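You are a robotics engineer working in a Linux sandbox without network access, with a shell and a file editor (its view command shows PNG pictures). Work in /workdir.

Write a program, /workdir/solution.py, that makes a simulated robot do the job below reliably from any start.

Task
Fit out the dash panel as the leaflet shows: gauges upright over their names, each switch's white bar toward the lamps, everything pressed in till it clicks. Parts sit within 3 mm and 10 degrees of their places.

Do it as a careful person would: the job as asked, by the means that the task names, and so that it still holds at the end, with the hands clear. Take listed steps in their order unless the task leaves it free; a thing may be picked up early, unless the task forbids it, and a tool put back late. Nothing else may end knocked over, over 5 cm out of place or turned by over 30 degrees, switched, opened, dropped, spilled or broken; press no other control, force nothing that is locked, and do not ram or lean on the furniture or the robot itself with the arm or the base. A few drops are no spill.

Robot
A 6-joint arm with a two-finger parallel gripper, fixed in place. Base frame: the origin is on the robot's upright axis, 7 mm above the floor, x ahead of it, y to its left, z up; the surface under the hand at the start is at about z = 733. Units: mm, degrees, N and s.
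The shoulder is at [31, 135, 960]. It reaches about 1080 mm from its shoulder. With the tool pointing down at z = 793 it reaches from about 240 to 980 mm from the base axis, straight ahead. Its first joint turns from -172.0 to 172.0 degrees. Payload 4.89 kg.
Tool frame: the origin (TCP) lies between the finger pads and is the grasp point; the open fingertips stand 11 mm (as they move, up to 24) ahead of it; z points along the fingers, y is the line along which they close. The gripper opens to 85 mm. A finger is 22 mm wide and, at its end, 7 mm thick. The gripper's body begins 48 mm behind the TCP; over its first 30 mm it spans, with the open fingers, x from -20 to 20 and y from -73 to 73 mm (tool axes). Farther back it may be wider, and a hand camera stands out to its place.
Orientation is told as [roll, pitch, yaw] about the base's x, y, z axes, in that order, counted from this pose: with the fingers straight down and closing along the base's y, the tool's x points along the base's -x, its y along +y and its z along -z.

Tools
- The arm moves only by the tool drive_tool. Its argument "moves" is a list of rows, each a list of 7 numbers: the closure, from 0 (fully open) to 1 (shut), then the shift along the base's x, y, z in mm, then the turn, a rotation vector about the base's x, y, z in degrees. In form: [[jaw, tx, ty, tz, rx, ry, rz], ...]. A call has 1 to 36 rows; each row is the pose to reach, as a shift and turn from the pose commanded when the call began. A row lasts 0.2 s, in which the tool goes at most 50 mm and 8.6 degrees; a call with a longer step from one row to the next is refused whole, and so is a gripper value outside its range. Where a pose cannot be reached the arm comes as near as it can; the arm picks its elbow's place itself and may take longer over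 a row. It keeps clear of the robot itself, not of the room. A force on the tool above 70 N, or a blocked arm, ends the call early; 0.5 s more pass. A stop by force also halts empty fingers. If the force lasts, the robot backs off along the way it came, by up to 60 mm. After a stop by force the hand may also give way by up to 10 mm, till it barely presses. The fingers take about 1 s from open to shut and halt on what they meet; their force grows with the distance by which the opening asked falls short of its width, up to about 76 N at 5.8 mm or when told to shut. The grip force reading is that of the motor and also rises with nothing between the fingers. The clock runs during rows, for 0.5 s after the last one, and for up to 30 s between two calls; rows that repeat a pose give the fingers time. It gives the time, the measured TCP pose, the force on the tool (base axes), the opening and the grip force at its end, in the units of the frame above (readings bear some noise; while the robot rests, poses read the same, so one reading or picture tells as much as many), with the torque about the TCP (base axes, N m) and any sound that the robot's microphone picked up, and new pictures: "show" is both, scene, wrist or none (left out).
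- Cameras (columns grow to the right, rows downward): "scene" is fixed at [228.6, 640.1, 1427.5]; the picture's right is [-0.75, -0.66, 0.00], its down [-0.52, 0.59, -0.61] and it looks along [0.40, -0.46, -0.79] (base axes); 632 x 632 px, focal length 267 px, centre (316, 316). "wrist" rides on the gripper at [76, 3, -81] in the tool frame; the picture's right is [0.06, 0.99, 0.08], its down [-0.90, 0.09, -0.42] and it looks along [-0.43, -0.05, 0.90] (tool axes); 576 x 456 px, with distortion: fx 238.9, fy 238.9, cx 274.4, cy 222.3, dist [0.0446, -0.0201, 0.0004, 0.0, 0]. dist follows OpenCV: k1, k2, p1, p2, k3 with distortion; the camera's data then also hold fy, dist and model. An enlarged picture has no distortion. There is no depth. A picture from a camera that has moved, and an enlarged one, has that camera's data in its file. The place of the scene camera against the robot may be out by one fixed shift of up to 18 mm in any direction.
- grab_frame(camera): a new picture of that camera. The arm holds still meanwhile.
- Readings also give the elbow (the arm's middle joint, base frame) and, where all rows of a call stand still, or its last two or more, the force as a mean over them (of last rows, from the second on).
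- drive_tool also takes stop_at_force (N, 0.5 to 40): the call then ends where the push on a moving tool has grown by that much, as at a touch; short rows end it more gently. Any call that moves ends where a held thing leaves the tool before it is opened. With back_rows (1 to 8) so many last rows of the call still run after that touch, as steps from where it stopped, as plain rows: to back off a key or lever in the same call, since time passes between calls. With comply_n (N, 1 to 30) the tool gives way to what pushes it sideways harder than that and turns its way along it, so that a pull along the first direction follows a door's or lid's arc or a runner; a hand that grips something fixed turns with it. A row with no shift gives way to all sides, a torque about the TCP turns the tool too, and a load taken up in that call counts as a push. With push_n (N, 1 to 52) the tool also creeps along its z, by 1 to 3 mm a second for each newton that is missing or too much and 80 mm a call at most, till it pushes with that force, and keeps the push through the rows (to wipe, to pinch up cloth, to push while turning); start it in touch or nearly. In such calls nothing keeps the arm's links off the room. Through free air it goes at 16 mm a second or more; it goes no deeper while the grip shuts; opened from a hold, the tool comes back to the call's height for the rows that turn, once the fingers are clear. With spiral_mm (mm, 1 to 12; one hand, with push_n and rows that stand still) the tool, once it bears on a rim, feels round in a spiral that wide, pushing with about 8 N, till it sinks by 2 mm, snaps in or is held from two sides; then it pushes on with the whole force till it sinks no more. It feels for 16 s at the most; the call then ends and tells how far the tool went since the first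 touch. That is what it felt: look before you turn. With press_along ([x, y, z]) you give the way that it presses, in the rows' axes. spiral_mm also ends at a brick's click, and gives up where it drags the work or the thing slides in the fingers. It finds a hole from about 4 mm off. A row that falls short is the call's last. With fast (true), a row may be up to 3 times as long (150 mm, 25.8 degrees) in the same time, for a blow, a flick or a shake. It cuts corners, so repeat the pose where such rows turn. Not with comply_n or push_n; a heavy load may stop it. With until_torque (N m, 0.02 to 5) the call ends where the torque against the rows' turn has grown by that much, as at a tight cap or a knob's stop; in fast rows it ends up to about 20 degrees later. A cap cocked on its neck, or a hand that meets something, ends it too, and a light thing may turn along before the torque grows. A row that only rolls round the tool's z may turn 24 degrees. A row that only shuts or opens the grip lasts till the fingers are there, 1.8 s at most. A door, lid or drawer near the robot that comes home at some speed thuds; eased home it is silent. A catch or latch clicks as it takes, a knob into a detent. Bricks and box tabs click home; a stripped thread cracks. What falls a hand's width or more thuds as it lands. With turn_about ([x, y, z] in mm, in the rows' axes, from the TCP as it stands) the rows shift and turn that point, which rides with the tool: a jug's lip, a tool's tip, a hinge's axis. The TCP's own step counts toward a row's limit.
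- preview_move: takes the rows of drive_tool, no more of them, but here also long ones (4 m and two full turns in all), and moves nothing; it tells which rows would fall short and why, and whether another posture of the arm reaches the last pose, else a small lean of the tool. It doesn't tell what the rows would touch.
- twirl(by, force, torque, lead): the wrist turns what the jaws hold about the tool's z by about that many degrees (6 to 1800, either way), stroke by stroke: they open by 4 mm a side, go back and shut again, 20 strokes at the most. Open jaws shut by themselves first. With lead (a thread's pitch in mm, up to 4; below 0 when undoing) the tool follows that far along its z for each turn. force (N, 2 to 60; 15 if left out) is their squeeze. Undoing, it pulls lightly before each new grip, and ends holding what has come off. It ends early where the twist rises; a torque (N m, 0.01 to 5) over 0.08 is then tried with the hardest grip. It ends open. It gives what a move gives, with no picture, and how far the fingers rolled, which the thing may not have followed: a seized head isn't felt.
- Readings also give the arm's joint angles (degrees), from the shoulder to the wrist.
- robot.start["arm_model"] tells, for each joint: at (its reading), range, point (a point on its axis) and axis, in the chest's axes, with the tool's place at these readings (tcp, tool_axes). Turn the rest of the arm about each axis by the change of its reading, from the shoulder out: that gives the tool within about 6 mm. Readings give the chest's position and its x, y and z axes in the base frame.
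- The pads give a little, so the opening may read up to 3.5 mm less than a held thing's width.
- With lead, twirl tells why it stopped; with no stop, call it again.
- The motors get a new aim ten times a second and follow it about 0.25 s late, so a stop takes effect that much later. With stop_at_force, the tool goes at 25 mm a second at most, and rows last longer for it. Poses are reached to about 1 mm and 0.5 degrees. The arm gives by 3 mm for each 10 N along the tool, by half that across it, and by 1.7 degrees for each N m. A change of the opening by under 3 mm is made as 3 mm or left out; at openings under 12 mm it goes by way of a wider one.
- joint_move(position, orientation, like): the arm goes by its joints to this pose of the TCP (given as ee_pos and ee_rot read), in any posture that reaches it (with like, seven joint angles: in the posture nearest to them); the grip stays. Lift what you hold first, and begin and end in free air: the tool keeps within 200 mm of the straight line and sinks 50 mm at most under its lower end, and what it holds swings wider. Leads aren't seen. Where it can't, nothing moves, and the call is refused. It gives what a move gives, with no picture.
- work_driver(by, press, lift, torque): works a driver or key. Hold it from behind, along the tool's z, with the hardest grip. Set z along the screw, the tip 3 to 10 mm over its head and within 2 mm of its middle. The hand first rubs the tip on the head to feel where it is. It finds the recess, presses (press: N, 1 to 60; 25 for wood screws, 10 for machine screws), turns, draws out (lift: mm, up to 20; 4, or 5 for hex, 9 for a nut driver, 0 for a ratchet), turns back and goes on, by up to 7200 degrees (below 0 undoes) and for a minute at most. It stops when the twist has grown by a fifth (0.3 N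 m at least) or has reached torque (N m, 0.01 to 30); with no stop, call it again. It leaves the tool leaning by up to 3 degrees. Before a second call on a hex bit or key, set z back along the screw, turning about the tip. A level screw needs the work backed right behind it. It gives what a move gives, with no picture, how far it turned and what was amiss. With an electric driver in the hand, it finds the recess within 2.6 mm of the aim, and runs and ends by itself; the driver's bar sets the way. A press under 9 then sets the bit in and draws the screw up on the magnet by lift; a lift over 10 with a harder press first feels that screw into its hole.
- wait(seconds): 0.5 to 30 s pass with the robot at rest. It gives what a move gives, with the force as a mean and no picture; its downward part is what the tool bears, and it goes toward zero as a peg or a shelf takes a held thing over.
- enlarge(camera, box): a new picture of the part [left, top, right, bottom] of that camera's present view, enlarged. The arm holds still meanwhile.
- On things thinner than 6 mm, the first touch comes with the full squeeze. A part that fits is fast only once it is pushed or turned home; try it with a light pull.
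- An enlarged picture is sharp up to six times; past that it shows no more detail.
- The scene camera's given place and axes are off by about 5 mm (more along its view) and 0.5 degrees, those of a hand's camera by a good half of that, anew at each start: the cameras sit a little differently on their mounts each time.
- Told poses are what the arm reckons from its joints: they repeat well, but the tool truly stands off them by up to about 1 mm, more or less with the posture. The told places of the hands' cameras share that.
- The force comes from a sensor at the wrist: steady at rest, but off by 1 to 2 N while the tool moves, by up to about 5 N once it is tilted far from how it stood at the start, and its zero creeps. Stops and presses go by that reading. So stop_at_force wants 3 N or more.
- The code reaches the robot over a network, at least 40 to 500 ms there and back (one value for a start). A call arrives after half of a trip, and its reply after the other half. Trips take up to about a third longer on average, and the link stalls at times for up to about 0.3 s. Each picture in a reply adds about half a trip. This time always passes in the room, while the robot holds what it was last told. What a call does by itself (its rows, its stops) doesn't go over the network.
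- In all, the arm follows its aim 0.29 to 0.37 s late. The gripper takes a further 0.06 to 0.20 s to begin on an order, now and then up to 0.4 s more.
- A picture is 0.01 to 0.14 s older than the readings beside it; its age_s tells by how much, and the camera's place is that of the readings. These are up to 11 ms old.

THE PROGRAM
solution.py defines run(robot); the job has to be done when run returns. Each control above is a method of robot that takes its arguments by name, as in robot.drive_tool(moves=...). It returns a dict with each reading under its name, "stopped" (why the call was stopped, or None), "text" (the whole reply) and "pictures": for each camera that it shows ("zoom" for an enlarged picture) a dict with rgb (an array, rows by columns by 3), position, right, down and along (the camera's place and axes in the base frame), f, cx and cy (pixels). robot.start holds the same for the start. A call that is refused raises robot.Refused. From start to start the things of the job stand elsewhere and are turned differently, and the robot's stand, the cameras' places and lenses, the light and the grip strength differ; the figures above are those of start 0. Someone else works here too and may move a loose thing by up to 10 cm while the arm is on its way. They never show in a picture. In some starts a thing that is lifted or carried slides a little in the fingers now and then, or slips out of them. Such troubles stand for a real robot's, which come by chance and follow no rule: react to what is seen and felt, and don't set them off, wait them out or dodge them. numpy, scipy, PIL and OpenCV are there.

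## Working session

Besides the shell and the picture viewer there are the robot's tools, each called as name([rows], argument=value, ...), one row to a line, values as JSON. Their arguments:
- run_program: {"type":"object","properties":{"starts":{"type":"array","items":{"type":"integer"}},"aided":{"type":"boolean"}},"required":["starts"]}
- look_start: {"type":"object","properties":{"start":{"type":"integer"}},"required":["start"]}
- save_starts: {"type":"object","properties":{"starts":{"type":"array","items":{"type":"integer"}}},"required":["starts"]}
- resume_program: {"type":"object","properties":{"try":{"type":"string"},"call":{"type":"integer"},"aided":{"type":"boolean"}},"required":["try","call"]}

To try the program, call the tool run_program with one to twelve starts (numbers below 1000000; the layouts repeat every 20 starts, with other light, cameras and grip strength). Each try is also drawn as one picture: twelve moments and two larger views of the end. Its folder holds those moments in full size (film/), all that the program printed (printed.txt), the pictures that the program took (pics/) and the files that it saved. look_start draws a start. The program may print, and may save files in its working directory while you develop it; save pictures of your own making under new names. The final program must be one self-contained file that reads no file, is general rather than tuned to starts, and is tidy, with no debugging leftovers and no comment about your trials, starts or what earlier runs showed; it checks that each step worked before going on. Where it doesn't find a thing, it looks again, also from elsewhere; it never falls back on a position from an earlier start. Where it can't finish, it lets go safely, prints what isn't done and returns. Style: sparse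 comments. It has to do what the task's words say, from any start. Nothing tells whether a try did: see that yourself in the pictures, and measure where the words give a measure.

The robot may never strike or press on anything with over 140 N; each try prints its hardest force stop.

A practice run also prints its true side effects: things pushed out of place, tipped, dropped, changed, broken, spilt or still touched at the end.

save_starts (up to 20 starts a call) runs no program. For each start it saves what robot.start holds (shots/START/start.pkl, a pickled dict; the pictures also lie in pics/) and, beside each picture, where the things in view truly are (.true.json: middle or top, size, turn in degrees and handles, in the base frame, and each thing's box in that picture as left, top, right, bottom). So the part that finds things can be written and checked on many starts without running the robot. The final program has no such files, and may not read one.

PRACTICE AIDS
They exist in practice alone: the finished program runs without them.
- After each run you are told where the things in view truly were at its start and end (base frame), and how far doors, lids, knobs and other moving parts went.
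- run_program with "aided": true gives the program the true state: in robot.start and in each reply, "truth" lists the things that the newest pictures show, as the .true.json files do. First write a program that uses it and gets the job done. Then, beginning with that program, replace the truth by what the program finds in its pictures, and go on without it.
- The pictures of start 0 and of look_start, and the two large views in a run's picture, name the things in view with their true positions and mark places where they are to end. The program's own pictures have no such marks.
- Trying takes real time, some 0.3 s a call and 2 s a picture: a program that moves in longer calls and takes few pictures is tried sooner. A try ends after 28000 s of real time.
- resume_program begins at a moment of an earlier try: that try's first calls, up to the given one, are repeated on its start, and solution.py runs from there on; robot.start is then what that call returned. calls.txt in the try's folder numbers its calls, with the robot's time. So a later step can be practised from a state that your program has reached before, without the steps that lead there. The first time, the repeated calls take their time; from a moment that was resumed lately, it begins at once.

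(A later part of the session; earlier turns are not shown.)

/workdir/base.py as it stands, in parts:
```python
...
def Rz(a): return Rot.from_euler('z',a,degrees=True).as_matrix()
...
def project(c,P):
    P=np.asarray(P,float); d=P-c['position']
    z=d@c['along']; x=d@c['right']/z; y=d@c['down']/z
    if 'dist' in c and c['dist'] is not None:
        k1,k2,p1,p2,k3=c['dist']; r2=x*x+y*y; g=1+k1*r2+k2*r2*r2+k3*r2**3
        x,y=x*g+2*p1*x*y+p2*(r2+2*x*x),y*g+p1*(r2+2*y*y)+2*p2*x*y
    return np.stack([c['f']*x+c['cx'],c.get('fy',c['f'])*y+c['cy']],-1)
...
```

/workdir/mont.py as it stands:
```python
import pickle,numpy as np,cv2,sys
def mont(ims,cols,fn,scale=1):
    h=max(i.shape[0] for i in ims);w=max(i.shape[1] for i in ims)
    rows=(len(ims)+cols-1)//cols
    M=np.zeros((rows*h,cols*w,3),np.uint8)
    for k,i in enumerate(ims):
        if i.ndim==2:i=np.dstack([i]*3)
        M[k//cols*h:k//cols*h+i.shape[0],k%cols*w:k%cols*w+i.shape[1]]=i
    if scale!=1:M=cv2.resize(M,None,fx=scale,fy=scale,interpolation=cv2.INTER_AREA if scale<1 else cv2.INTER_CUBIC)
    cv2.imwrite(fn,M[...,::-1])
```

View /workdir/v/a.png

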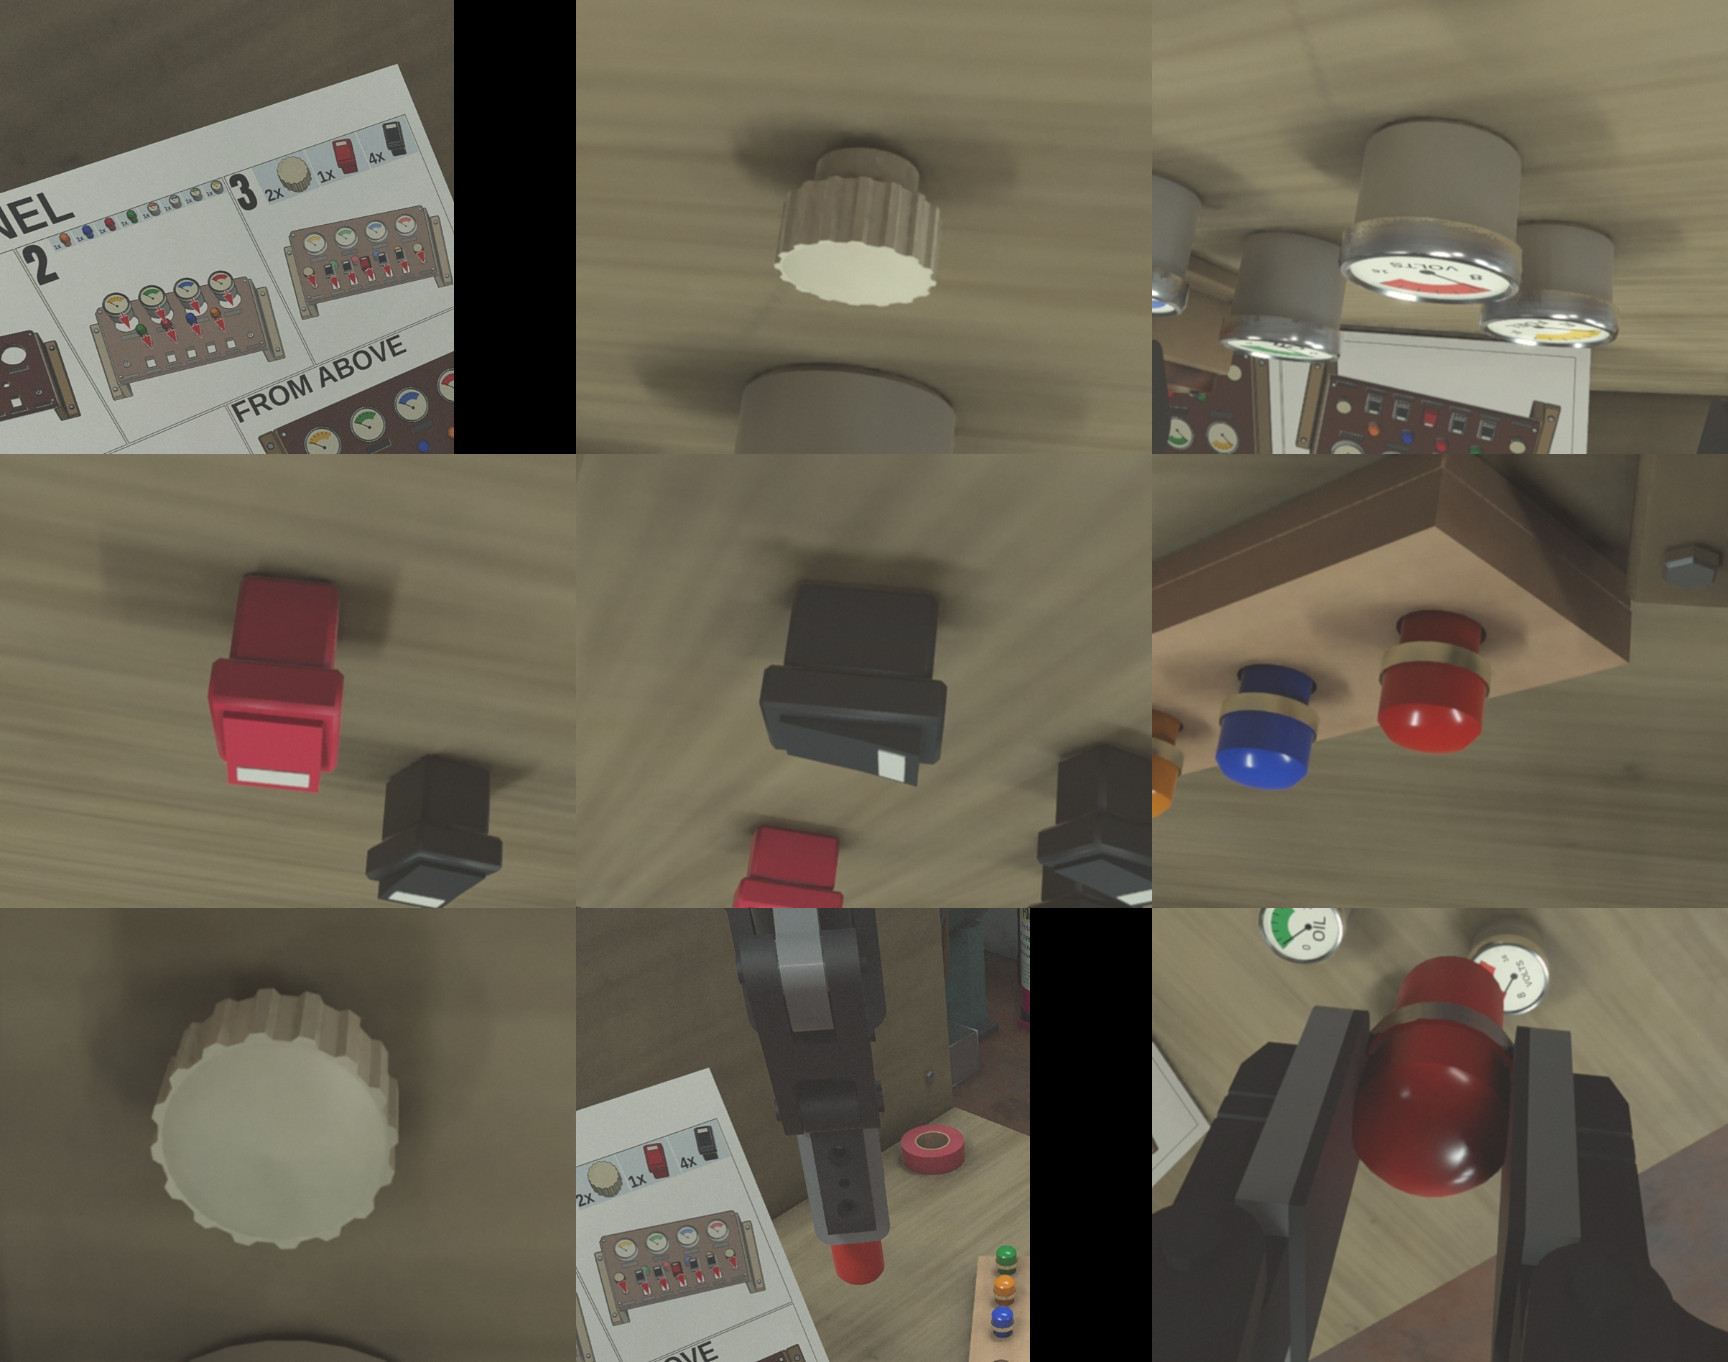

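```bash
cd /workdir; cat > dev.py <<'E'
import json,glob,os
from mont import *
from base import *
def load(f):
    c=json.load(open(f[:-4]+'.json'))
    for k in ('position','right','down','along','dist'):
        if k in c:c[k]=np.array(c[k],float)
    c['rgb']=cv2.imread(f)[...,::-1].copy(); return c
def ortho(c,o,yaw,w,h,res):
    u=(np.arange(int(w/res))-(int(w/res)-1)/2)*res; v=-(np.arange(int(h/res))-(int(h/res)-1)/2)*res
    U,V=np.meshgrid(u,v); R=Rz(yaw)
    P=np.array(o,float)+U[...,None]*R[:,0]+V[...,None]*R[:,1]
    m=project(c,P).astype(np.float32)
    return cv2.remap(c['rgb'],m[...,0],m[...,1],cv2.INTER_CUBIC)
def start(i): return pickle.load(open(f'shots/{i}/start.pkl','rb'))
def truth(i): return json.load(open(f'shots/{i%20}/pics/000_scene.true.json'))['things']
E
python3 -c "
from dev import *
d='runs/003_start0/pics/'
A,B,C=load(d+'003_wrist.png'),load(d+'007_wrist.png'),load(d+'002_zoom.png')
def hp(i):
    g=i.min(2).astype(np.float32);return g-cv2.GaussianBlur(g,(0,0),3)
for z in range(780,810,3):
    a,b,c=[hp(ortho(x,[735,250,z],-90,380,220,.5)) for x in (A,B,C)]
    print(z,np.round(cv2.phaseCorrelate(a,b)[0],1),np.round(cv2.phaseCorrelate(c,b)[0],1))
mont([ortho(x,[735,250,795],-90,400,240,.333333) for x in (B,C)],1,'v/a.png')
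"
```

```text
780 [106.7  16.2] [33.8  1.4]
783 [-1.7  5.1] [-38.   -1.7]
786 [-1.  4.] [-112.1    1.3]
789 [-0.4  3. ] [381.3  -7.2]
792 [-0.4  1.7] [-10.2 -15.6]
795 [-0.3  1. ] [ -9.3 -20.7]
798 [ 0.4 -0.4] [ -7.1 -25.4]
801 [ 0.9 -1.6] [ -3.6 -29.2]
804 [ 1.6 -2.6] [ 11.  -26.6]
807 [ 2.  -3.4] [247.9  -0.4]
```

View /workdir/v/a.png

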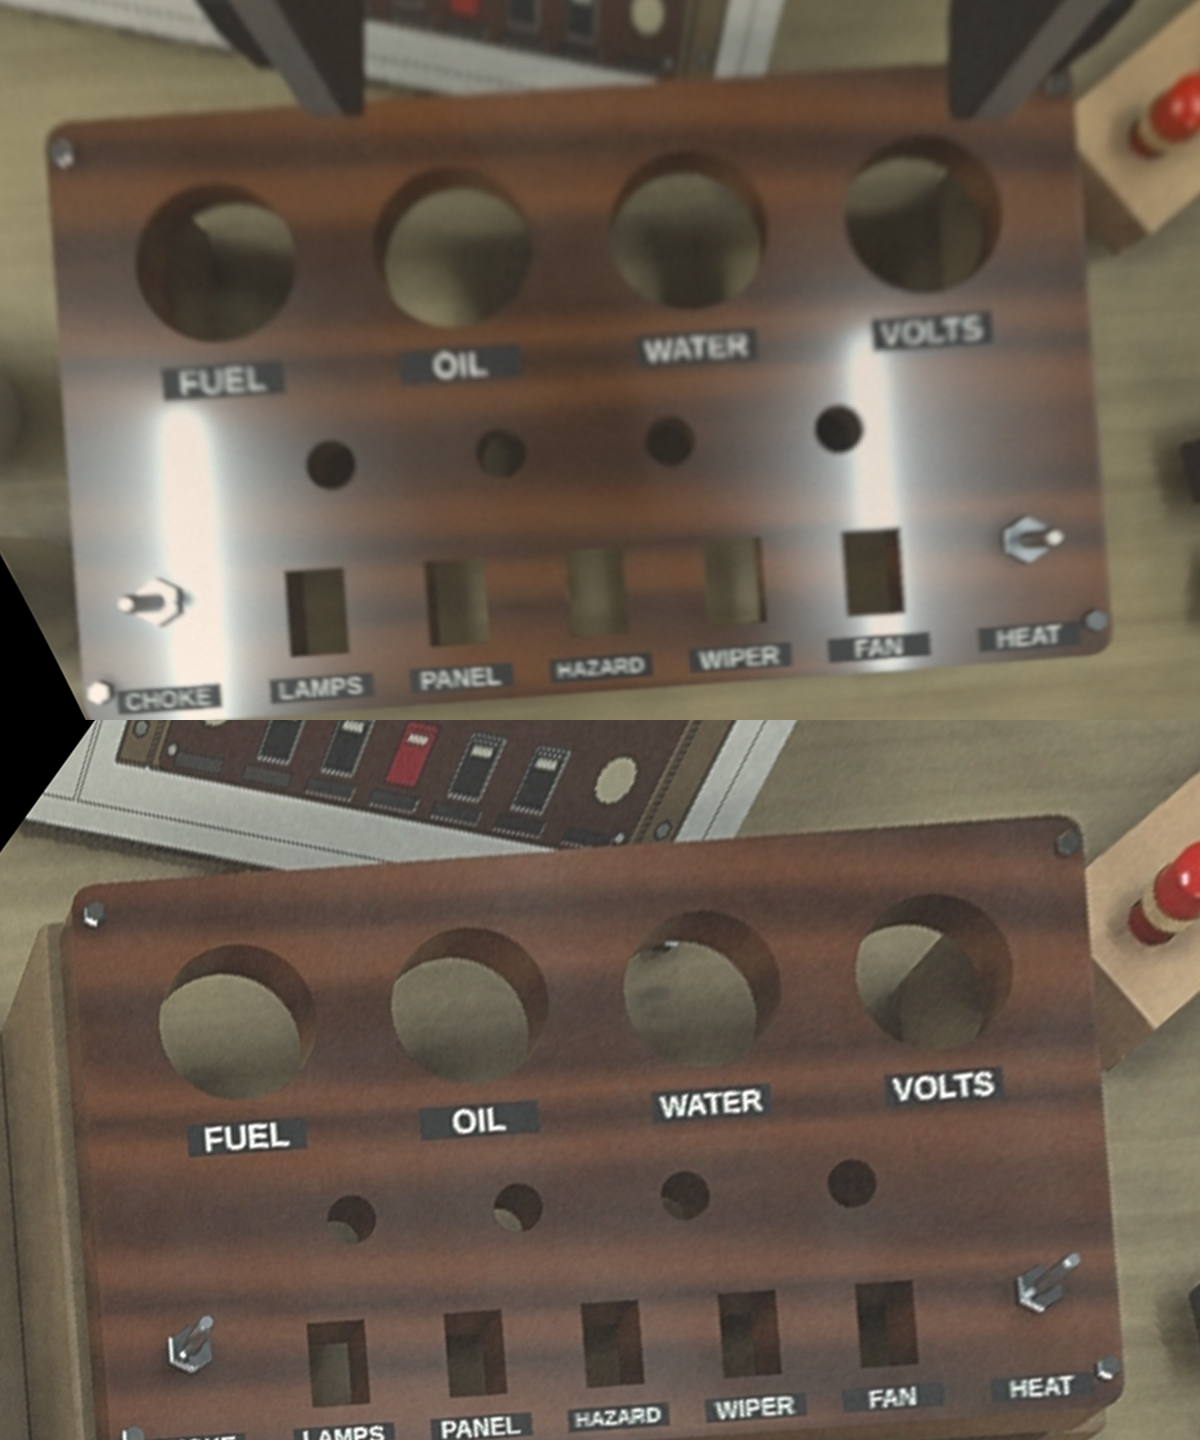

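View /workdir/runs/004_start0/film.png

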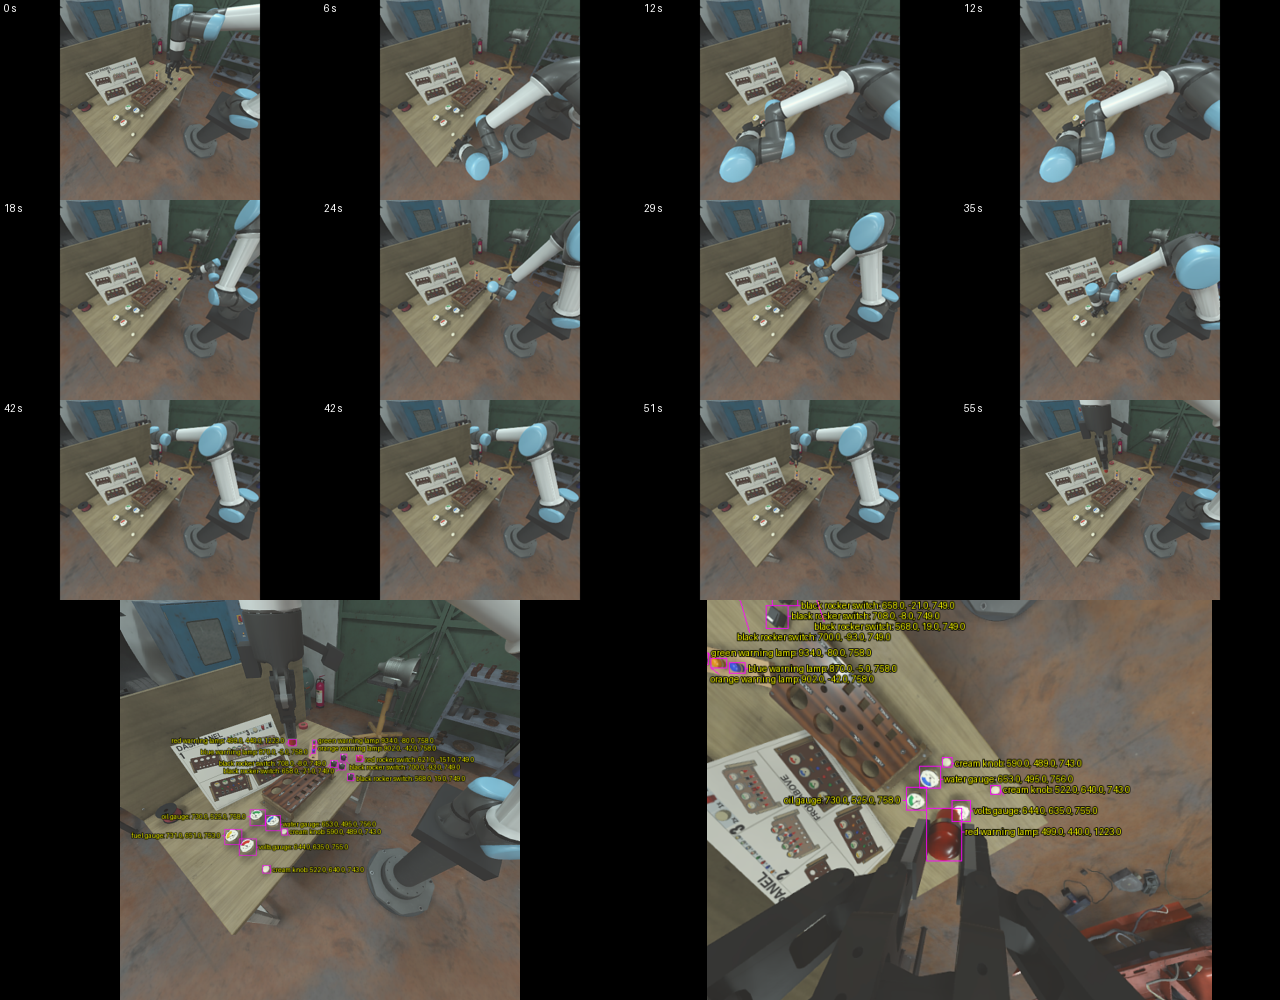

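```bash
cd /workdir; mkdir -p src; cat > src/a_geom.py <<'E'
"""Fits out the dash panel: gauges and lamps first, then switches and knobs."""
import itertools
from dataclasses import dataclass, replace

import cv2
import numpy as np
from scipy import ndimage
from scipy.optimize import least_squares, linear_sum_assignment
from scipy.spatial.transform import Rotation

UP = np.array([0.0, 0.0, 1.0])


# ---------------------------------------------------------------- geometry

def rot_z(deg):
    return Rotation.from_euler("z", deg, degrees=True).as_matrix()


def rot_y(deg):
    return Rotation.from_euler("y", deg, degrees=True).as_matrix()


def wrap(deg):
    return (deg + 180.0) % 360.0 - 180.0


def heading(v):
    return float(np.degrees(np.arctan2(v[1], v[0])))


def direction(deg):
    return rot_z(deg)[:, 0]


def at_height(p, z):
    return np.array([p[0], p[1], z], float)


def flat_dist(a, b):
    return float(np.hypot(a[0] - b[0], a[1] - b[1]))


def circle(x, y, radius, count):
    """Points on a circle and their outward normals."""
    a = np.linspace(0, 2 * np.pi, count, endpoint=False)
    normals = np.stack([np.cos(a), np.sin(a), 0 * a], 1)
    return normals * radius + [x, y, 0], normals


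def rectangle(x, y, width, depth, step, corner):
    """Points on the straight parts of a rectangle and their outward normals."""
    points, normals = [], []
    for n in np.array([[1, 0, 0], [-1, 0, 0], [0, 1, 0], [0, -1, 0]], float):
        out, half = (width / 2, depth / 2) if n[0] else (depth / 2, width / 2)
        half -= corner
        for t in np.linspace(-half, half, int(2 * half / step) + 1):
            points.append(n * out + np.cross(UP, n) * t + [x, y, 0])
            normals.append(n)
    return np.array(points), np.array(normals)


@dataclass
class Frame:
    """A level frame with a scale: the place of the panel or of a part."""
    origin: np.ndarray
    yaw: float
    scale: float = 1.0

    def to_base(self, local):
        return np.asarray(local, float) * self.scale @ rot_z(self.yaw).T + self.origin

    def to_local(self, points):
        return (np.asarray(points, float) - self.origin) @ rot_z(self.yaw) / self.scale

    def grid(self, width, depth, step):
        u = np.arange(-(width // (2 * step)), width // (2 * step) + 1) * step
        v = np.arange(-(depth // (2 * step)), depth // (2 * step) + 1) * step
        uu, vv = np.meshgrid(u, v)
        return self.to_base(np.dstack([uu, vv, 0 * uu]))


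class View:
    """A picture of the hand's camera. mount corrects the camera's place on the hand."""

    def __init__(self, picture, mount=np.zeros(6)):
        self.picture = picture
        self.rgb = np.asarray(picture["rgb"])
        self.focal = np.array([picture["f"], picture.get("fy", picture["f"])], float)
        self.centre = np.array([picture["cx"], picture["cy"]], float) - 0.5
        self.dist = np.array(picture.get("dist", np.zeros(5)), float)
        u, _, vt = np.linalg.svd(np.array([picture[k] for k in ("right", "down", "along")], float).T)
        self.position = np.array(picture["position"], float) + u @ vt @ mount[:3]
        self.axes = u @ vt @ Rotation.from_rotvec(mount[3:], degrees=True).as_matrix()

    def project(self, points):
        p = (np.asarray(points, float) - self.position) @ self.axes
        depth = np.maximum(p[..., 2], 1e-3)
        x, y = p[..., 0] / depth, p[..., 1] / depth
        k1, k2, p1, p2, k3 = self.dist
        r2 = x * x + y * y
        gain = 1 + r2 * (k1 + r2 * (k2 + r2 * k3))
        xy = np.stack([x * gain + 2 * p1 * x * y + p2 * (r2 + 2 * x * x),
                       y * gain + 2 * p2 * x * y + p1 * (r2 + 2 * y * y)], -1)
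        return np.where(np.asarray(r2 < 2.2)[..., None], xy * self.focal + self.centre, -1e3)

    def rays(self, pixels):
        """Directions of pixels in the camera's own axes."""
        xy = ((np.asarray(pixels, float) - self.centre) / self.focal).reshape(-1, 1, 2)
        xy = cv2.undistortPoints(xy, np.eye(3), self.dist).reshape(-1, 2)
        return np.column_stack([xy, np.ones(len(xy))])

    def meet_level(self, rays, z):
        d = rays @ self.axes.T
        return self.position + d * ((z - self.position[2]) / d[:, 2])[:, None]

    def sees(self, points):
        px = self.project(points)
        return ((px > 1) & (px < np.array(self.rgb.shape[1::-1]) - 2)).all(-1)

    def sample(self, points):
        """Colours at a two-dimensional array of points."""
        px = self.project(points).astype(np.float32)
        return cv2.remap(self.rgb.astype(np.float32), px[..., 0], px[..., 1], cv2.INTER_LINEAR,
                         borderMode=cv2.BORDER_REPLICATE)

    def profiles(self, points, normals, offsets, spread=0.5):
        """Colours along each normal, averaged a little sideways."""
        lines = points[:, None] + normals[:, None] * offsets[:, None]
        side = np.cross(UP, normals)[:, None] * spread
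        return np.mean([self.sample(lines + k * side) for k in (-1, 0, 1)], 0)


def strongest(strength, offsets):
    """Offset and height of the inner peak of each row; the height is 0 where there is none."""
    inner = strength[:, 1:-1]
    peaks = np.where((inner >= strength[:, :-2]) & (inner > strength[:, 2:]), inner, 0)
    rows, k = np.arange(len(strength)), peaks.argmax(1) + 1
    a, b, c = (strength[rows, k + i] for i in (-1, 0, 1))
    fine = np.clip(0.5 * (a - c) / np.minimum(a - 2 * b + c, -1e-9), -0.5, 0.5)
    return offsets[k] + fine * (offsets[1] - offsets[0]), peaks.max(1)


def edge_field(image, floor):
    """Edge directions of a colour image as doubled angles, of length near 1 on clear edges."""
    level = cv2.GaussianBlur(np.log(image + 15), (0, 0), 0.7)
    gx, gy = cv2.Sobel(level, -1, 1, 0) / 8, cv2.Sobel(level, -1, 0, 1) / 8
    xx, yy, xy = (gx * gx).sum(2), (gy * gy).sum(2), (gx * gy).sum(2)
    return np.dstack([xx - yy, 2 * xy]) / (xx + yy + floor ** 2)[..., None]


def edge_match(field, points, normals):
    """How well an outline, given in cells, fits the edges at each cell."""
    half = int(np.abs(points[:, :2]).max()) + 2
    kernel = np.zeros((2 * half + 1, 2 * half + 1, 2), np.float32)
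    cols, rows = (np.round(points[:, :2]).astype(int) + half).T
    nx, ny = normals[:, 0], normals[:, 1]
    np.add.at(kernel, (rows, cols), np.column_stack([nx * nx - ny * ny, 2 * nx * ny]) / len(points))
    return sum(cv2.filter2D(field[..., i], -1, kernel[..., i], borderType=cv2.BORDER_CONSTANT)
               for i in (0, 1))


E
cat > src/b_panel.py <<'E'
# ---------------------------------------------------------------- the panel

# Nominal sizes in mm. Panel frame: x to the reader's right, y toward the gauges, z = 0 on its face.
PANEL_SIZE = (340.0, 197.0)
PANEL_HEIGHT = 66.0
GAUGE_SEATS = [(78.0 * i, 50.0) for i in (-1.5, -0.5, 0.5, 1.5)]
LAMP_SEATS = [(56.0 * i, -19.0) for i in (-1.5, -0.5, 0.5, 1.5)]
SWITCH_SEATS = [(46.0 * i, -67.5) for i in (-2, -1, 0, 1, 2)]
KNOB_SEATS = [(-144.0, -60.5), (144.0, -60.5)]
GAUGE_HOLE, LAMP_HOLE, SWITCH_HOLE = 52.2, 16.0, (19.4, 28.8)
ROUGH_FACE_Z = 803.0


def panel_edges():
    """Points on the edges of the panel's face, with normals that point away from the wood."""
    holes = [circle(*s, GAUGE_HOLE / 2, 40) for s in GAUGE_SEATS]
    holes += [circle(*s, LAMP_HOLE / 2, 16) for s in LAMP_SEATS]
    holes += [rectangle(*s, *SWITCH_HOLE, 3.0, 2.5) for s in SWITCH_SEATS]
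    points, normals = rectangle(0, 0, *PANEL_SIZE, 6.0, 18.0)
    return (np.vstack([p for p, _ in holes] + [points]),
            np.vstack([-n for _, n in holes] + [normals]))


def spot_panel(view):
    """The best rough place of the panel in one picture, and its score."""
    step = 2.5
    ahead = view.meet_level(view.rays([view.centre * [1, 0.8]]), ROUGH_FACE_Z)[0]
    grid = Frame(ahead, 0.0).grid(1100, 1100, step)
    field = edge_field(view.sample(grid), 0.04) * view.sees(grid)[..., None]
    field = cv2.GaussianBlur(field, (0, 0), 0.7)
    points, normals = panel_edges()

    def match(yaw, scale):
        turn = rot_z(yaw).T
        score = edge_match(field, points @ turn * scale / step, normals @ turn)
        cell = np.unravel_index(score.argmax(), score.shape)
        return float(score[cell]), Frame(grid[cell], yaw, scale)

    facing = heading(ahead) - 90
    tries = [match(facing + a, s) for a in range(-75, 76, 3) for s in (0.92, 0.98, 1.04, 1.1)]
    best = [frame for _, frame in sorted(tries, key=lambda t: -t[0])[:3]]
    return max((match(f.yaw + a, f.scale + s) for f in best for a in (-1, 0, 1) for s in (-0.02, 0, 0.02)),
               key=lambda t: t[0])


def find_panel_edges(view, panel, reach):
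    """Indices of the edge points found within reach, and the rays on which they are seen."""
    points, normals = panel_edges()
    points, normals = panel.to_base(points), normals @ rot_z(panel.yaw).T
    offsets = np.arange(-reach - 1, reach + 1.01, 0.25)
    colours = view.profiles(points, normals, offsets, 0.8)
    slope = ndimage.gaussian_filter1d(colours, 2.0, axis=1, order=1, mode="nearest") * 4
    shift, height = strongest(np.linalg.norm(slope, axis=2)[:, 3:-3], offsets[3:-3])
    sight = view.position - points
    wall = (sight * normals).sum(1) / sight[:, 2]
    # A wall that shows as a thin strip blurs into the edge above it.
    usable = ((wall < 0) | (wall > 0.12 * (reach + 2))) & (height > 3) & view.sees(points)
    index = np.flatnonzero(usable)
    found = points + normals * shift[:, None]
    return index, view.rays(view.project(found))[index]


def fit_panel(pictures, panel, mount, reaches, free_mount):
    """Fits the panel, and if asked the camera's mount, to the pictures.

    Also gives the share of the found edge points that agree with the fit.
    """
    points, normals = panel_edges()
    first = np.r_[panel.origin, panel.yaw, panel.scale, mount]
    slack = np.r_[1e3, 1e3, 30, 1e3, 1, [3, 3, 3, 0.4, 0.4, 0.4] if free_mount else [1e-3] * 6]

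    def misfit(x, edges):
        frame, out = Frame(x[:3], x[3], x[4]), []
        for picture, (index, rays) in zip(pictures, edges):
            local = frame.to_local(View(picture, x[5:]).meet_level(rays, x[2]))
            out.append(((local - points[index]) * normals[index]).sum(1))
        return np.concatenate(out + [0.2 * (x - first) / slack])

    x = first
    for reach in reaches:
        edges = [find_panel_edges(View(p, x[5:]), Frame(x[:3], x[3], x[4]), reach) for p in pictures]
        fit = least_squares(misfit, x, args=(edges,), loss="cauchy", f_scale=reach / 5, x_scale="jac")
        x = fit.x
    return Frame(x[:3], x[3], x[4]), x[5:], float(np.mean(np.abs(fit.fun) < 0.5))


E
cat > lib.py <<'E'
import glob as _g
for _f in sorted(_g.glob('/workdir/src/[a-z]_*.py')): exec(compile(open(_f).read(),_f,'exec'))
from dev import load,start,truth,mont
import glob,json,os,time,pickle
np.set_printoptions(precision=2,suppress=True,linewidth=160)
E
python3 -c "
from lib import *
for i in range(20):
    s=start(i); t=time.time()
    o=[]
    for c in ('scene','wrist'):
        sc,f=spot_panel(View(s['pictures'][c])); o+=[round(sc,2),f.origin[:2].round(),round(f.yaw),round(f.scale,2)]
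    print(i,*o,round(time.time()-t,1))
"
```

```text
0 0.63 [706. 257.] -86 0.98 0.6 [721. 258.] -86 0.98 6.6
1 0.69 [708. 259.] -85 1.04 0.63 [710. 268.] -85 1.06 6.5
2 0.68 [697. 232.] -88 1.04 0.7 [700. 234.] -88 1.02 6.9
3 0.18 [1161. -909.] -58 0.9 0.55 [752. 131.] -95 0.94 6.6
4 0.16 [1178.   12.] -28 1.1 0.56 [736. 223.] -90 1.1 6.9
5 0.1 [1569.   75.] -86 1.02 0.56 [754. 164.] -93 1.02 6.7
6 0.64 [731. 114.] -96 1.0 0.43 [728. 131.] -95 0.98 6.6
7 0.16 [559. 546.] -89 0.9 0.32 [764. 186.] -92 1.12 6.7
8 0.69 [ 613. -453.] -141 1.1 0.57 [ 610. -458.] -142 1.1 6.9
9 0.25 [1311.   39.] -108 0.9 0.59 [740. 176.] -91 0.92 6.6
10 0.66 [729. 230.] -89 0.96 0.57 [729. 217.] -90 0.94 6.3
11 0.21 [1184.  230.] -103 0.92 0.62 [731. 171.] -93 1.1 6.4
12 0.41 [747. 167.] -92 0.96 0.56 [734. 160.] -93 0.98 6.2
13 0.73 [727. 144.] -96 0.98 0.34 [735. 123.] -96 1.0 6.3
14 0.59 [766. 132.] -96 0.94 0.49 [762. 137.] -96 0.96 6.2
15 0.15 [1458.  -77.] -77 0.94 0.4 [720. 191.] -90 0.96 6.2
16 0.65 [770. 129.] -97 1.0 0.61 [767. 133.] -97 1.02 6.1
17 0.74 [739. 149.] -95 1.04 0.48 [735. 126.] -96 0.98 5.6
18 0.64 [759. 126.] -96 0.96 0.3 [745. 140.] -97 0.94 5.9
19 0.16 [ 2093. -1043.] -38 1.1 0.54 [707. 250.] -85 0.94 5.9
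```

```bash
cd /workdir; python3 - <<'E'
s=open('src/a_geom.py').read()
s=s.replace('''    def sees(self, points):
        px = self.project(points)
        return ((px > 1) & (px < np.array(self.rgb.shape[1::-1]) - 2)).all(-1)
''','''    def sees(self, points):
        """Whether points lie inside the picture and not behind the gripper."""
        px = self.project(points)
        seen = ((px > 1) & (px < np.array(self.rgb.shape[1::-1]) - 2)).all(-1)
        tcp, axes, gap = self.picture["hand"]
        eye = (self.position - tcp) @ axes
        ray = (np.asarray(points, float) - tcp) @ axes - eye
        for x, inner, outer, end in ((12, 2, 16, 2), (-12, 2, 16, 2), (20, 14, 35, -38)):
            share = (x - eye[0]) / np.minimum(ray[..., 0], -1e-6)
            y, z = np.abs(eye[1] + share * ray[..., 1]), eye[2] + share * ray[..., 2]
            finger = (y > gap / 2 - inner) & (y < gap / 2 + outer) & (z < tip_reach(gap) + end)
            seen &= ~((finger | (z < -35)) & (share < 1))
        return seen
''')
s=s.replace('''def circle(''','''def tip_reach(gap):
    """How far the fingertips stand ahead of the TCP: they swing on links as they close."""
    return float(np.sqrt(57.5 ** 2 - (gap / 2 - 5.6) ** 2)) - 33.2


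def circle(''',1)
open('src/a_geom.py','w').write(s)
E
cat > src/m_arm.py <<'E'
# ---------------------------------------------------------------- the arm

FULL_GAP = 85.0
TOOL_DOWN = np.diag([-1.0, 1.0, -1.0])


class Arm:
    """Moves the hand. At yaw 0 its camera looks along x; a positive lean tips the fingers that way."""

    def __init__(self, robot):
        self.robot = robot
        self.reply = robot.start
        self.jaw = 0.0
        self.yaw = float(robot.start["ee_rot"][2])
        self.lean = -float(robot.start["ee_rot"][1])

    @property
    def position(self):
        return np.array(self.reply["ee_pos"], float)

    @property
    def turn(self):
        return Rotation.from_euler("xyz", self.reply["ee_rot"], degrees=True).as_matrix()

    @property
    def gap(self):
        return float(self.reply["finger_gap"])

    def drive(self, rows, **options):
        moves = [[self.jaw] + [float(v) for v in row] for row in rows]
        self.reply = self.robot.drive_tool(moves=moves, **options)
        return self.reply

    def move(self, target, yaw=None, lean=0.0, gap=None, step=45.0):
        yaw = self.yaw if yaw is None else yaw
        if gap is not None:
            self.jaw = float(np.clip(1 - gap / FULL_GAP, 0, 1))
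        begin, end = np.r_[self.position, self.yaw, self.lean], np.r_[target, yaw, lean]
        count = int(max(np.linalg.norm((end - begin)[:3]) / step, np.abs(end - begin)[3:].sum() / 7.0)) + 1
        poses = np.linspace(begin, end, count + 1)[1:]
        for first in range(0, count, 24):
            self.drive([np.r_[p[:3] - self.position,
                              Rotation.from_matrix(rot_z(p[3]) @ rot_y(-p[4]) @ self.turn.T).as_rotvec(degrees=True)]
                        for p in poses[first:first + 24]])
        self.yaw, self.lean = yaw, lean

    def shift(self, by, step=45.0, rest=0, **options):
        count = int(np.linalg.norm(by) / step) + 1
        rows = [np.r_[np.asarray(by, float) * (i + 1) / count, 0, 0, 0] for i in range(count)]
        return self.drive(rows + rows[-1:] * rest, **options)

    def set_gap(self, gap):
        self.jaw = float(np.clip(1 - gap / FULL_GAP, 0, 1))
        return self.drive(np.zeros((2, 6)))

    def picture(self, box=None):
        if box is None:
            picture = self.robot.grab_frame(camera="wrist")["pictures"]["wrist"]
        else:
            picture = self.robot.enlarge(camera="wrist", box=box)["pictures"]["zoom"]
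        return dict(picture, hand=(self.position, self.turn @ TOOL_DOWN, self.gap))


E
cat > exp_common.py <<'E'
import pickle
np.set_printoptions(precision=2,suppress=True,linewidth=160)
STD=('time','ee_pos','ee_rot','wrist_force','torque','finger_gap','grasp_force','joint','elbow','chest','mean force')
def pr(tag,r):
    print(tag,r['ee_pos'],r['ee_rot'],'F',r.get('mean force',r['wrist_force']),'g',r['finger_gap'],r['grasp_force'],'|',r['stopped'],[l for l in r['text'].split('\n') if not l.startswith(STD)])
def zoombox(view,P,k):
    h,w=view.rgb.shape[:2]; u,v=view.project(P); a,b=w/k/2,h/k/2
    u=np.clip(u,a,w-a); v=np.clip(v,b,h-b)
    return [int(u-a),int(v-b),int(u+a),int(v+b)]
def calib(a):
    a.move([690,0,1150],0); over=a.picture()
    sc,panel=spot_panel(View(over)); print(sc,panel)
    pics=[]
    for loc,turn in (((0,40,140),0),((-60,0,120),90),((-90,20,60),0),((90,20,60),0),((60,0,120),-90)):
        a.move(panel.origin+rot_z(panel.yaw)@np.array(loc),panel.yaw+90+turn); a.shift([0,0,0]); pics.append(a.picture())
    panel,mount,ok=fit_panel(pics[:1],spot_panel(View(pics[0]))[1],np.zeros(6),(4,2),False)
    panel,mount,ok=fit_panel([over]+pics,panel,mount,(8,6,4,2,1.5),True)
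    print(panel,mount,ok)
    return panel,mount,[over]+pics
E
cat > exp1.py <<'E'
def run(robot):
    a=Arm(robot); T={t['name']+str(i):t for i,t in enumerate(robot.start['truth'])}; T=list(T.values())
    panel,mount,pics=calib(a)
    pickle.dump(pics,open('cal.pkl','wb'))
    Y=panel.yaw+90; zf=panel.origin[2]
    p=panel.to_base([0,0,0])+UP*40
    a.move(p,Y,gap=0); pr(f'aim {p}',a.reply)
    for k in range(3): a.move(p); pr('corr',a.reply)
    pr('touch',a.shift([0,0,-28],step=1,stop_at_force=4))
    pr('hold',a.shift([0,0,0],rest=2))
    for k in range(3): pr('dn',a.shift([0,0,-1],rest=2))
    for k in range(6): pr('up',a.shift([0,0,1],rest=2))
    a.shift([0,0,40])
    for g in (20,30,40,60,70,85): pr(f'gap{g}',a.set_gap(g))
    q=panel.to_base([0,-135,0]); a.move(at_height(q,zf+60),gap=0); a.move(at_height(q,775))
    pr('table',a.shift([0,0,-28],step=1,stop_at_force=4)); pr('hold',a.shift([0,0,0],rest=2));pr('dn',a.shift([0,0,-2],rest=2)); a.shift([0,0,15])
    for g in (24,58,85):
        a.set_gap(g)
        pr('table',a.shift([0,0,-28],step=1,stop_at_force=4)); pr('hold',a.shift([0,0,0],rest=2));a.shift([0,0,15])
    a.shift([0,0,130])
    hand=[]
    for name,seat,w,depth,below in (('volts',GAUGE_SEATS[3],57,10,0),('red warn',LAMP_SEATS[1],21,13,0),('red rock',SWITCH_SEATS[2],24,11,0),('cream',KNOB_SEATS[0],26,12,22)):
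        t=[t for t in T if t['name'].startswith(name)][0]; top=t['foot_top_z'][1]; h=t['size'][2]
        yaw=t['yaw']+90 if name in('volts','red rock') else -49 if name=='red warn' else 0
        a.move(at_height(t['centre'],900),yaw,gap=w+22)
        g=at_height(t['centre'],top-depth+tip_reach(w))
        a.move(g+UP*20);a.move(g);a.move(g); pr(name+' grip',a.set_gap(0)); v=View(a.picture(),mount); box=zoombox(v,a.position-UP*15,2); hand.append(a.picture(box))
        a.shift([0,0,30],step=10);a.move(at_height(g,900))
        s=panel.to_base([*seat,0]); z0=zf+below+h-depth+tip_reach(w)
        a.move(at_height(s,900),Y); a.move(at_height(s,z0+4)); a.move(at_height(s,z0+4));  hand.append(a.picture(box)); pr(f'over {s} z0 {z0:.1f}',a.reply)
        for k in range(30):
            r=a.shift([0,0,-2],rest=2); pr(f' d {z0-a.position[2]:.1f}',r)
            if abs(r['wrist_force'][2])>55 or r['stopped']: break
        pr('back',a.shift([0,0,12],rest=2)); pr('open',a.set_gap(w+10)); a.shift([0,0,60]); a.move(at_height(s,900)); hand.append(a.picture())
    pickle.dump(hand,open('hand.pkl','wb'))
E
cat src/[a-z]_*.py exp_common.py exp1.py > solution.py
```

```text
(no output)
```

run_program(starts=[0], aided=true)

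```text
start 0: the program ran to its end; ended at 353 s after 244 calls; force stops 0; side effects: none; picture: runs/006_start0/film.png
truly, at the start (base frame, mm): fuel gauge middle [731.0, 651.0, 753.0], turned -59.0 degrees; oil gauge middle [730.0, 525.0, 758.0], turned -132.0 degrees; water gauge middle [653.0, 495.0, 756.0], turned -83.0 degrees; volts gauge middle [644.0, 635.0, 755.0], turned -104.0 degrees; green warning lamp middle [934.0, -80.0, 758.0], turned 153.0 degrees; red warning lamp middle [838.0, 33.0, 758.0], turned -36.0 degrees; blue warning lamp middle [870.0, -5.0, 758.0], turned 79.0 degrees; orange warning lamp middle [902.0, -42.0, 758.0], turned -100.0 degrees; black rocker switch middle [708.0, -8.0, 749.0], turned -77.0 degrees; black rocker switch middle [700.0, -93.0, 749.0], turned -96.0 degrees; red rocker switch middle [621.0, -151.0, 749.0], turned -76.0 degrees; black rocker switch middle [658.0, -21.0, 749.0], turned -95.0 degrees; black rocker switch middle [568.0, 19.0, 749.0], turned -64.0 degrees; cream knob middle [590.0, 489.0, 743.0], turned -39.0 degrees; cream knob middle [522.0, 640.0, 743.0], turned -75.0 degrees
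truly, at the end (base frame, mm): fuel gauge middle [731.0, 651.0, 753.0], turned -59.0 degrees; oil gauge middle [730.0, 525.0, 758.0], turned -132.0 degrees; water gauge middle [653.0, 495.0, 756.0], turned -83.0 degrees; volts gauge middle [781.0, 146.0, 787.0], turned -85.0 degrees; red warning lamp middle [703.0, 284.0, 796.0], turned 3.0 degrees; blue warning lamp middle [870.0, -5.0, 758.0], turned 79.0 degrees; orange warning lamp middle [902.0, -42.0, 758.0], turned -100.0 degrees; black rocker switch middle [708.0, -8.0, 749.0], turned -77.0 degrees; black rocker switch middle [700.0, -93.0, 749.0], turned -96.0 degrees; red rocker switch middle [658.0, 253.0, 796.0], turned -86.0 degrees; black rocker switch middle [658.0, -21.0, 749.0], turned -95.0 degrees; black rocker switch middle [568.0, 19.0, 749.0], turned -64.0 degrees; cream knob middle [654.0, 393.0, 811.0], turned -36.0 degrees; cream knob middle [522.0, 640.0, 743.0], turned -75.0 degrees; leaflet middle [986.0, 392.0, 874.0], turned -101.0 degrees
[]
 d 6.0 [653.7, 395.2, 852.7] [0.0, 0.2, 4.2] F [0.34, -0.3, 0.54] g 25.2 75.1 | None []
 d 7.9 [653.6, 395.1, 850.8] [0.0, 0.2, 4.2] F [0.03, -0.42, 0.58] g 25.2 76.0 | None []
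 d 10.1 [653.5, 395.2, 848.6] [0.0, 0.2, 4.2] F [0.58, -0.41, 0.62] g 25.2 76.1 | None []
 d 12.2 [653.7, 395.3, 846.5] [0.0, 0.2, 4.2] F [0.02, 0.32, 0.78] g 25.2 76.1 | None []
 d 13.9 [653.7, 394.9, 844.8] [0.0, 0.2, 4.2] F [0.27, -0.57, 1.46] g 25.2 75.9 | None []
 d 14.4 [654.1, 394.5, 844.3] [-0.1, 0.2, 4.2] F [0.14, -1.85, 3.91] g 25.2 75.9 | None []
 d 15.9 [654.3, 393.8, 842.8] [-0.3, 0.1, 4.2] F [0.87, -3.49, 5.15] g 25.2 75.7 | None []
 d 19.7 [654.0, 393.2, 839.0] [-0.3, 0.2, 4.2] F [0.73, -3.7, 2.37] g 25.2 75.6 | None []
 d 21.9 [654.2, 393.2, 836.8] [-0.4, 0.2, 4.2] F [0.64, -5.22, 2.48] g 25.2 75.6 | None []
 d 23.2 [654.3, 393.1, 835.5] [-0.4, 0.2, 4.2] F [0.98, -6.12, 2.91] g 25.2 76.1 | None []
 d 24.3 [654.3, 393.3, 834.4] [-0.3, 0.2, 4.2] F [0.38, -6.46, 5.78] g 25.2 75.6 | None []
 d 24.4 [654.3, 393.3, 834.3] [-0.3, 0.1, 4.2] F [-0.7, -6.89, 9.88] g 25.2 75.9 | None []
 d 24.4 [654.3, 393.3, 834.3] [-0.3, 0.1, 4.2] F [-1.69, -7.34, 13.88] g 25.2 75.9 | None []
 d 24.4 [654.3, 393.3, 834.3] [-0.3, 0.1, 4.2] F [-2.34, -7.67, 16.42] g 25.2 75.4 | None []
 d 24.5 [654.3, 393.3, 834.2] [-0.3, 0.1, 4.2] F [-3.39, -8.12, 20.45] g 25.2 75.8 | None []
 d 24.5 [654.3, 393.3, 834.2] [-0.3, 0.0, 4.2] F [-4.41, -8.63, 24.48] g 25.2 76.1 | None []
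 d 24.6 [654.3, 393.3, 834.1] [-0.3, 0.0, 4.2] F [-5.49, -9.1, 28.61] g 25.2 75.5 | None []
 d 24.6 [654.2, 393.3, 834.1] [-0.3, 0.0, 4.2] F [-6.53, -9.48, 32.58] g 25.2 75.8 | None []
 d 25.7 [654.3, 393.0, 833.0] [-0.3, 0.0, 4.2] F [-7.15, -10.63, 35.03] g 25.2 75.9 | None ['heard: snap']
 d 25.7 [654.3, 393.0, 833.0] [-0.2, 0.0, 4.2] F [-7.96, -10.34, 38.72] g 25.2 75.7 | None []
 d 25.7 [654.3, 393.0, 833.0] [-0.2, -0.1, 4.2] F [-9.04, -10.8, 42.84] g 25.2 75.8 | None []
 d 25.7 [654.3, 393.0, 833.0] [-0.2, -0.1, 4.2] F [-10.08, -11.19, 46.91] g 25.2 75.9 | None []
 d 25.8 [654.3, 393.0, 832.9] [-0.2, -0.1, 4.2] F [-11.13, -11.68, 50.97] g 25.2 75.1 | None []
 d 25.8 [654.3, 393.0, 832.9] [-0.2, -0.1, 4.2] F [-12.06, -12.18, 54.99] g 25.2 76.2 | None []
 d 25.8 [654.3, 393.0, 832.9] [-0.2, -0.2, 4.2] F [-13.28, -12.74, 59.12] g 25.2 75.7 | None []
back [654.4, 393.0, 832.9] [-0.2, -0.1, 4.2] F [-8.04, -10.36, 37.22] g 25.2 75.4 | None []
open [654.4, 392.9, 832.9] [-0.1, -0.2, 4.3] F [0.24, -0.28, 1.0] g 36.3 0.2 | None []
```

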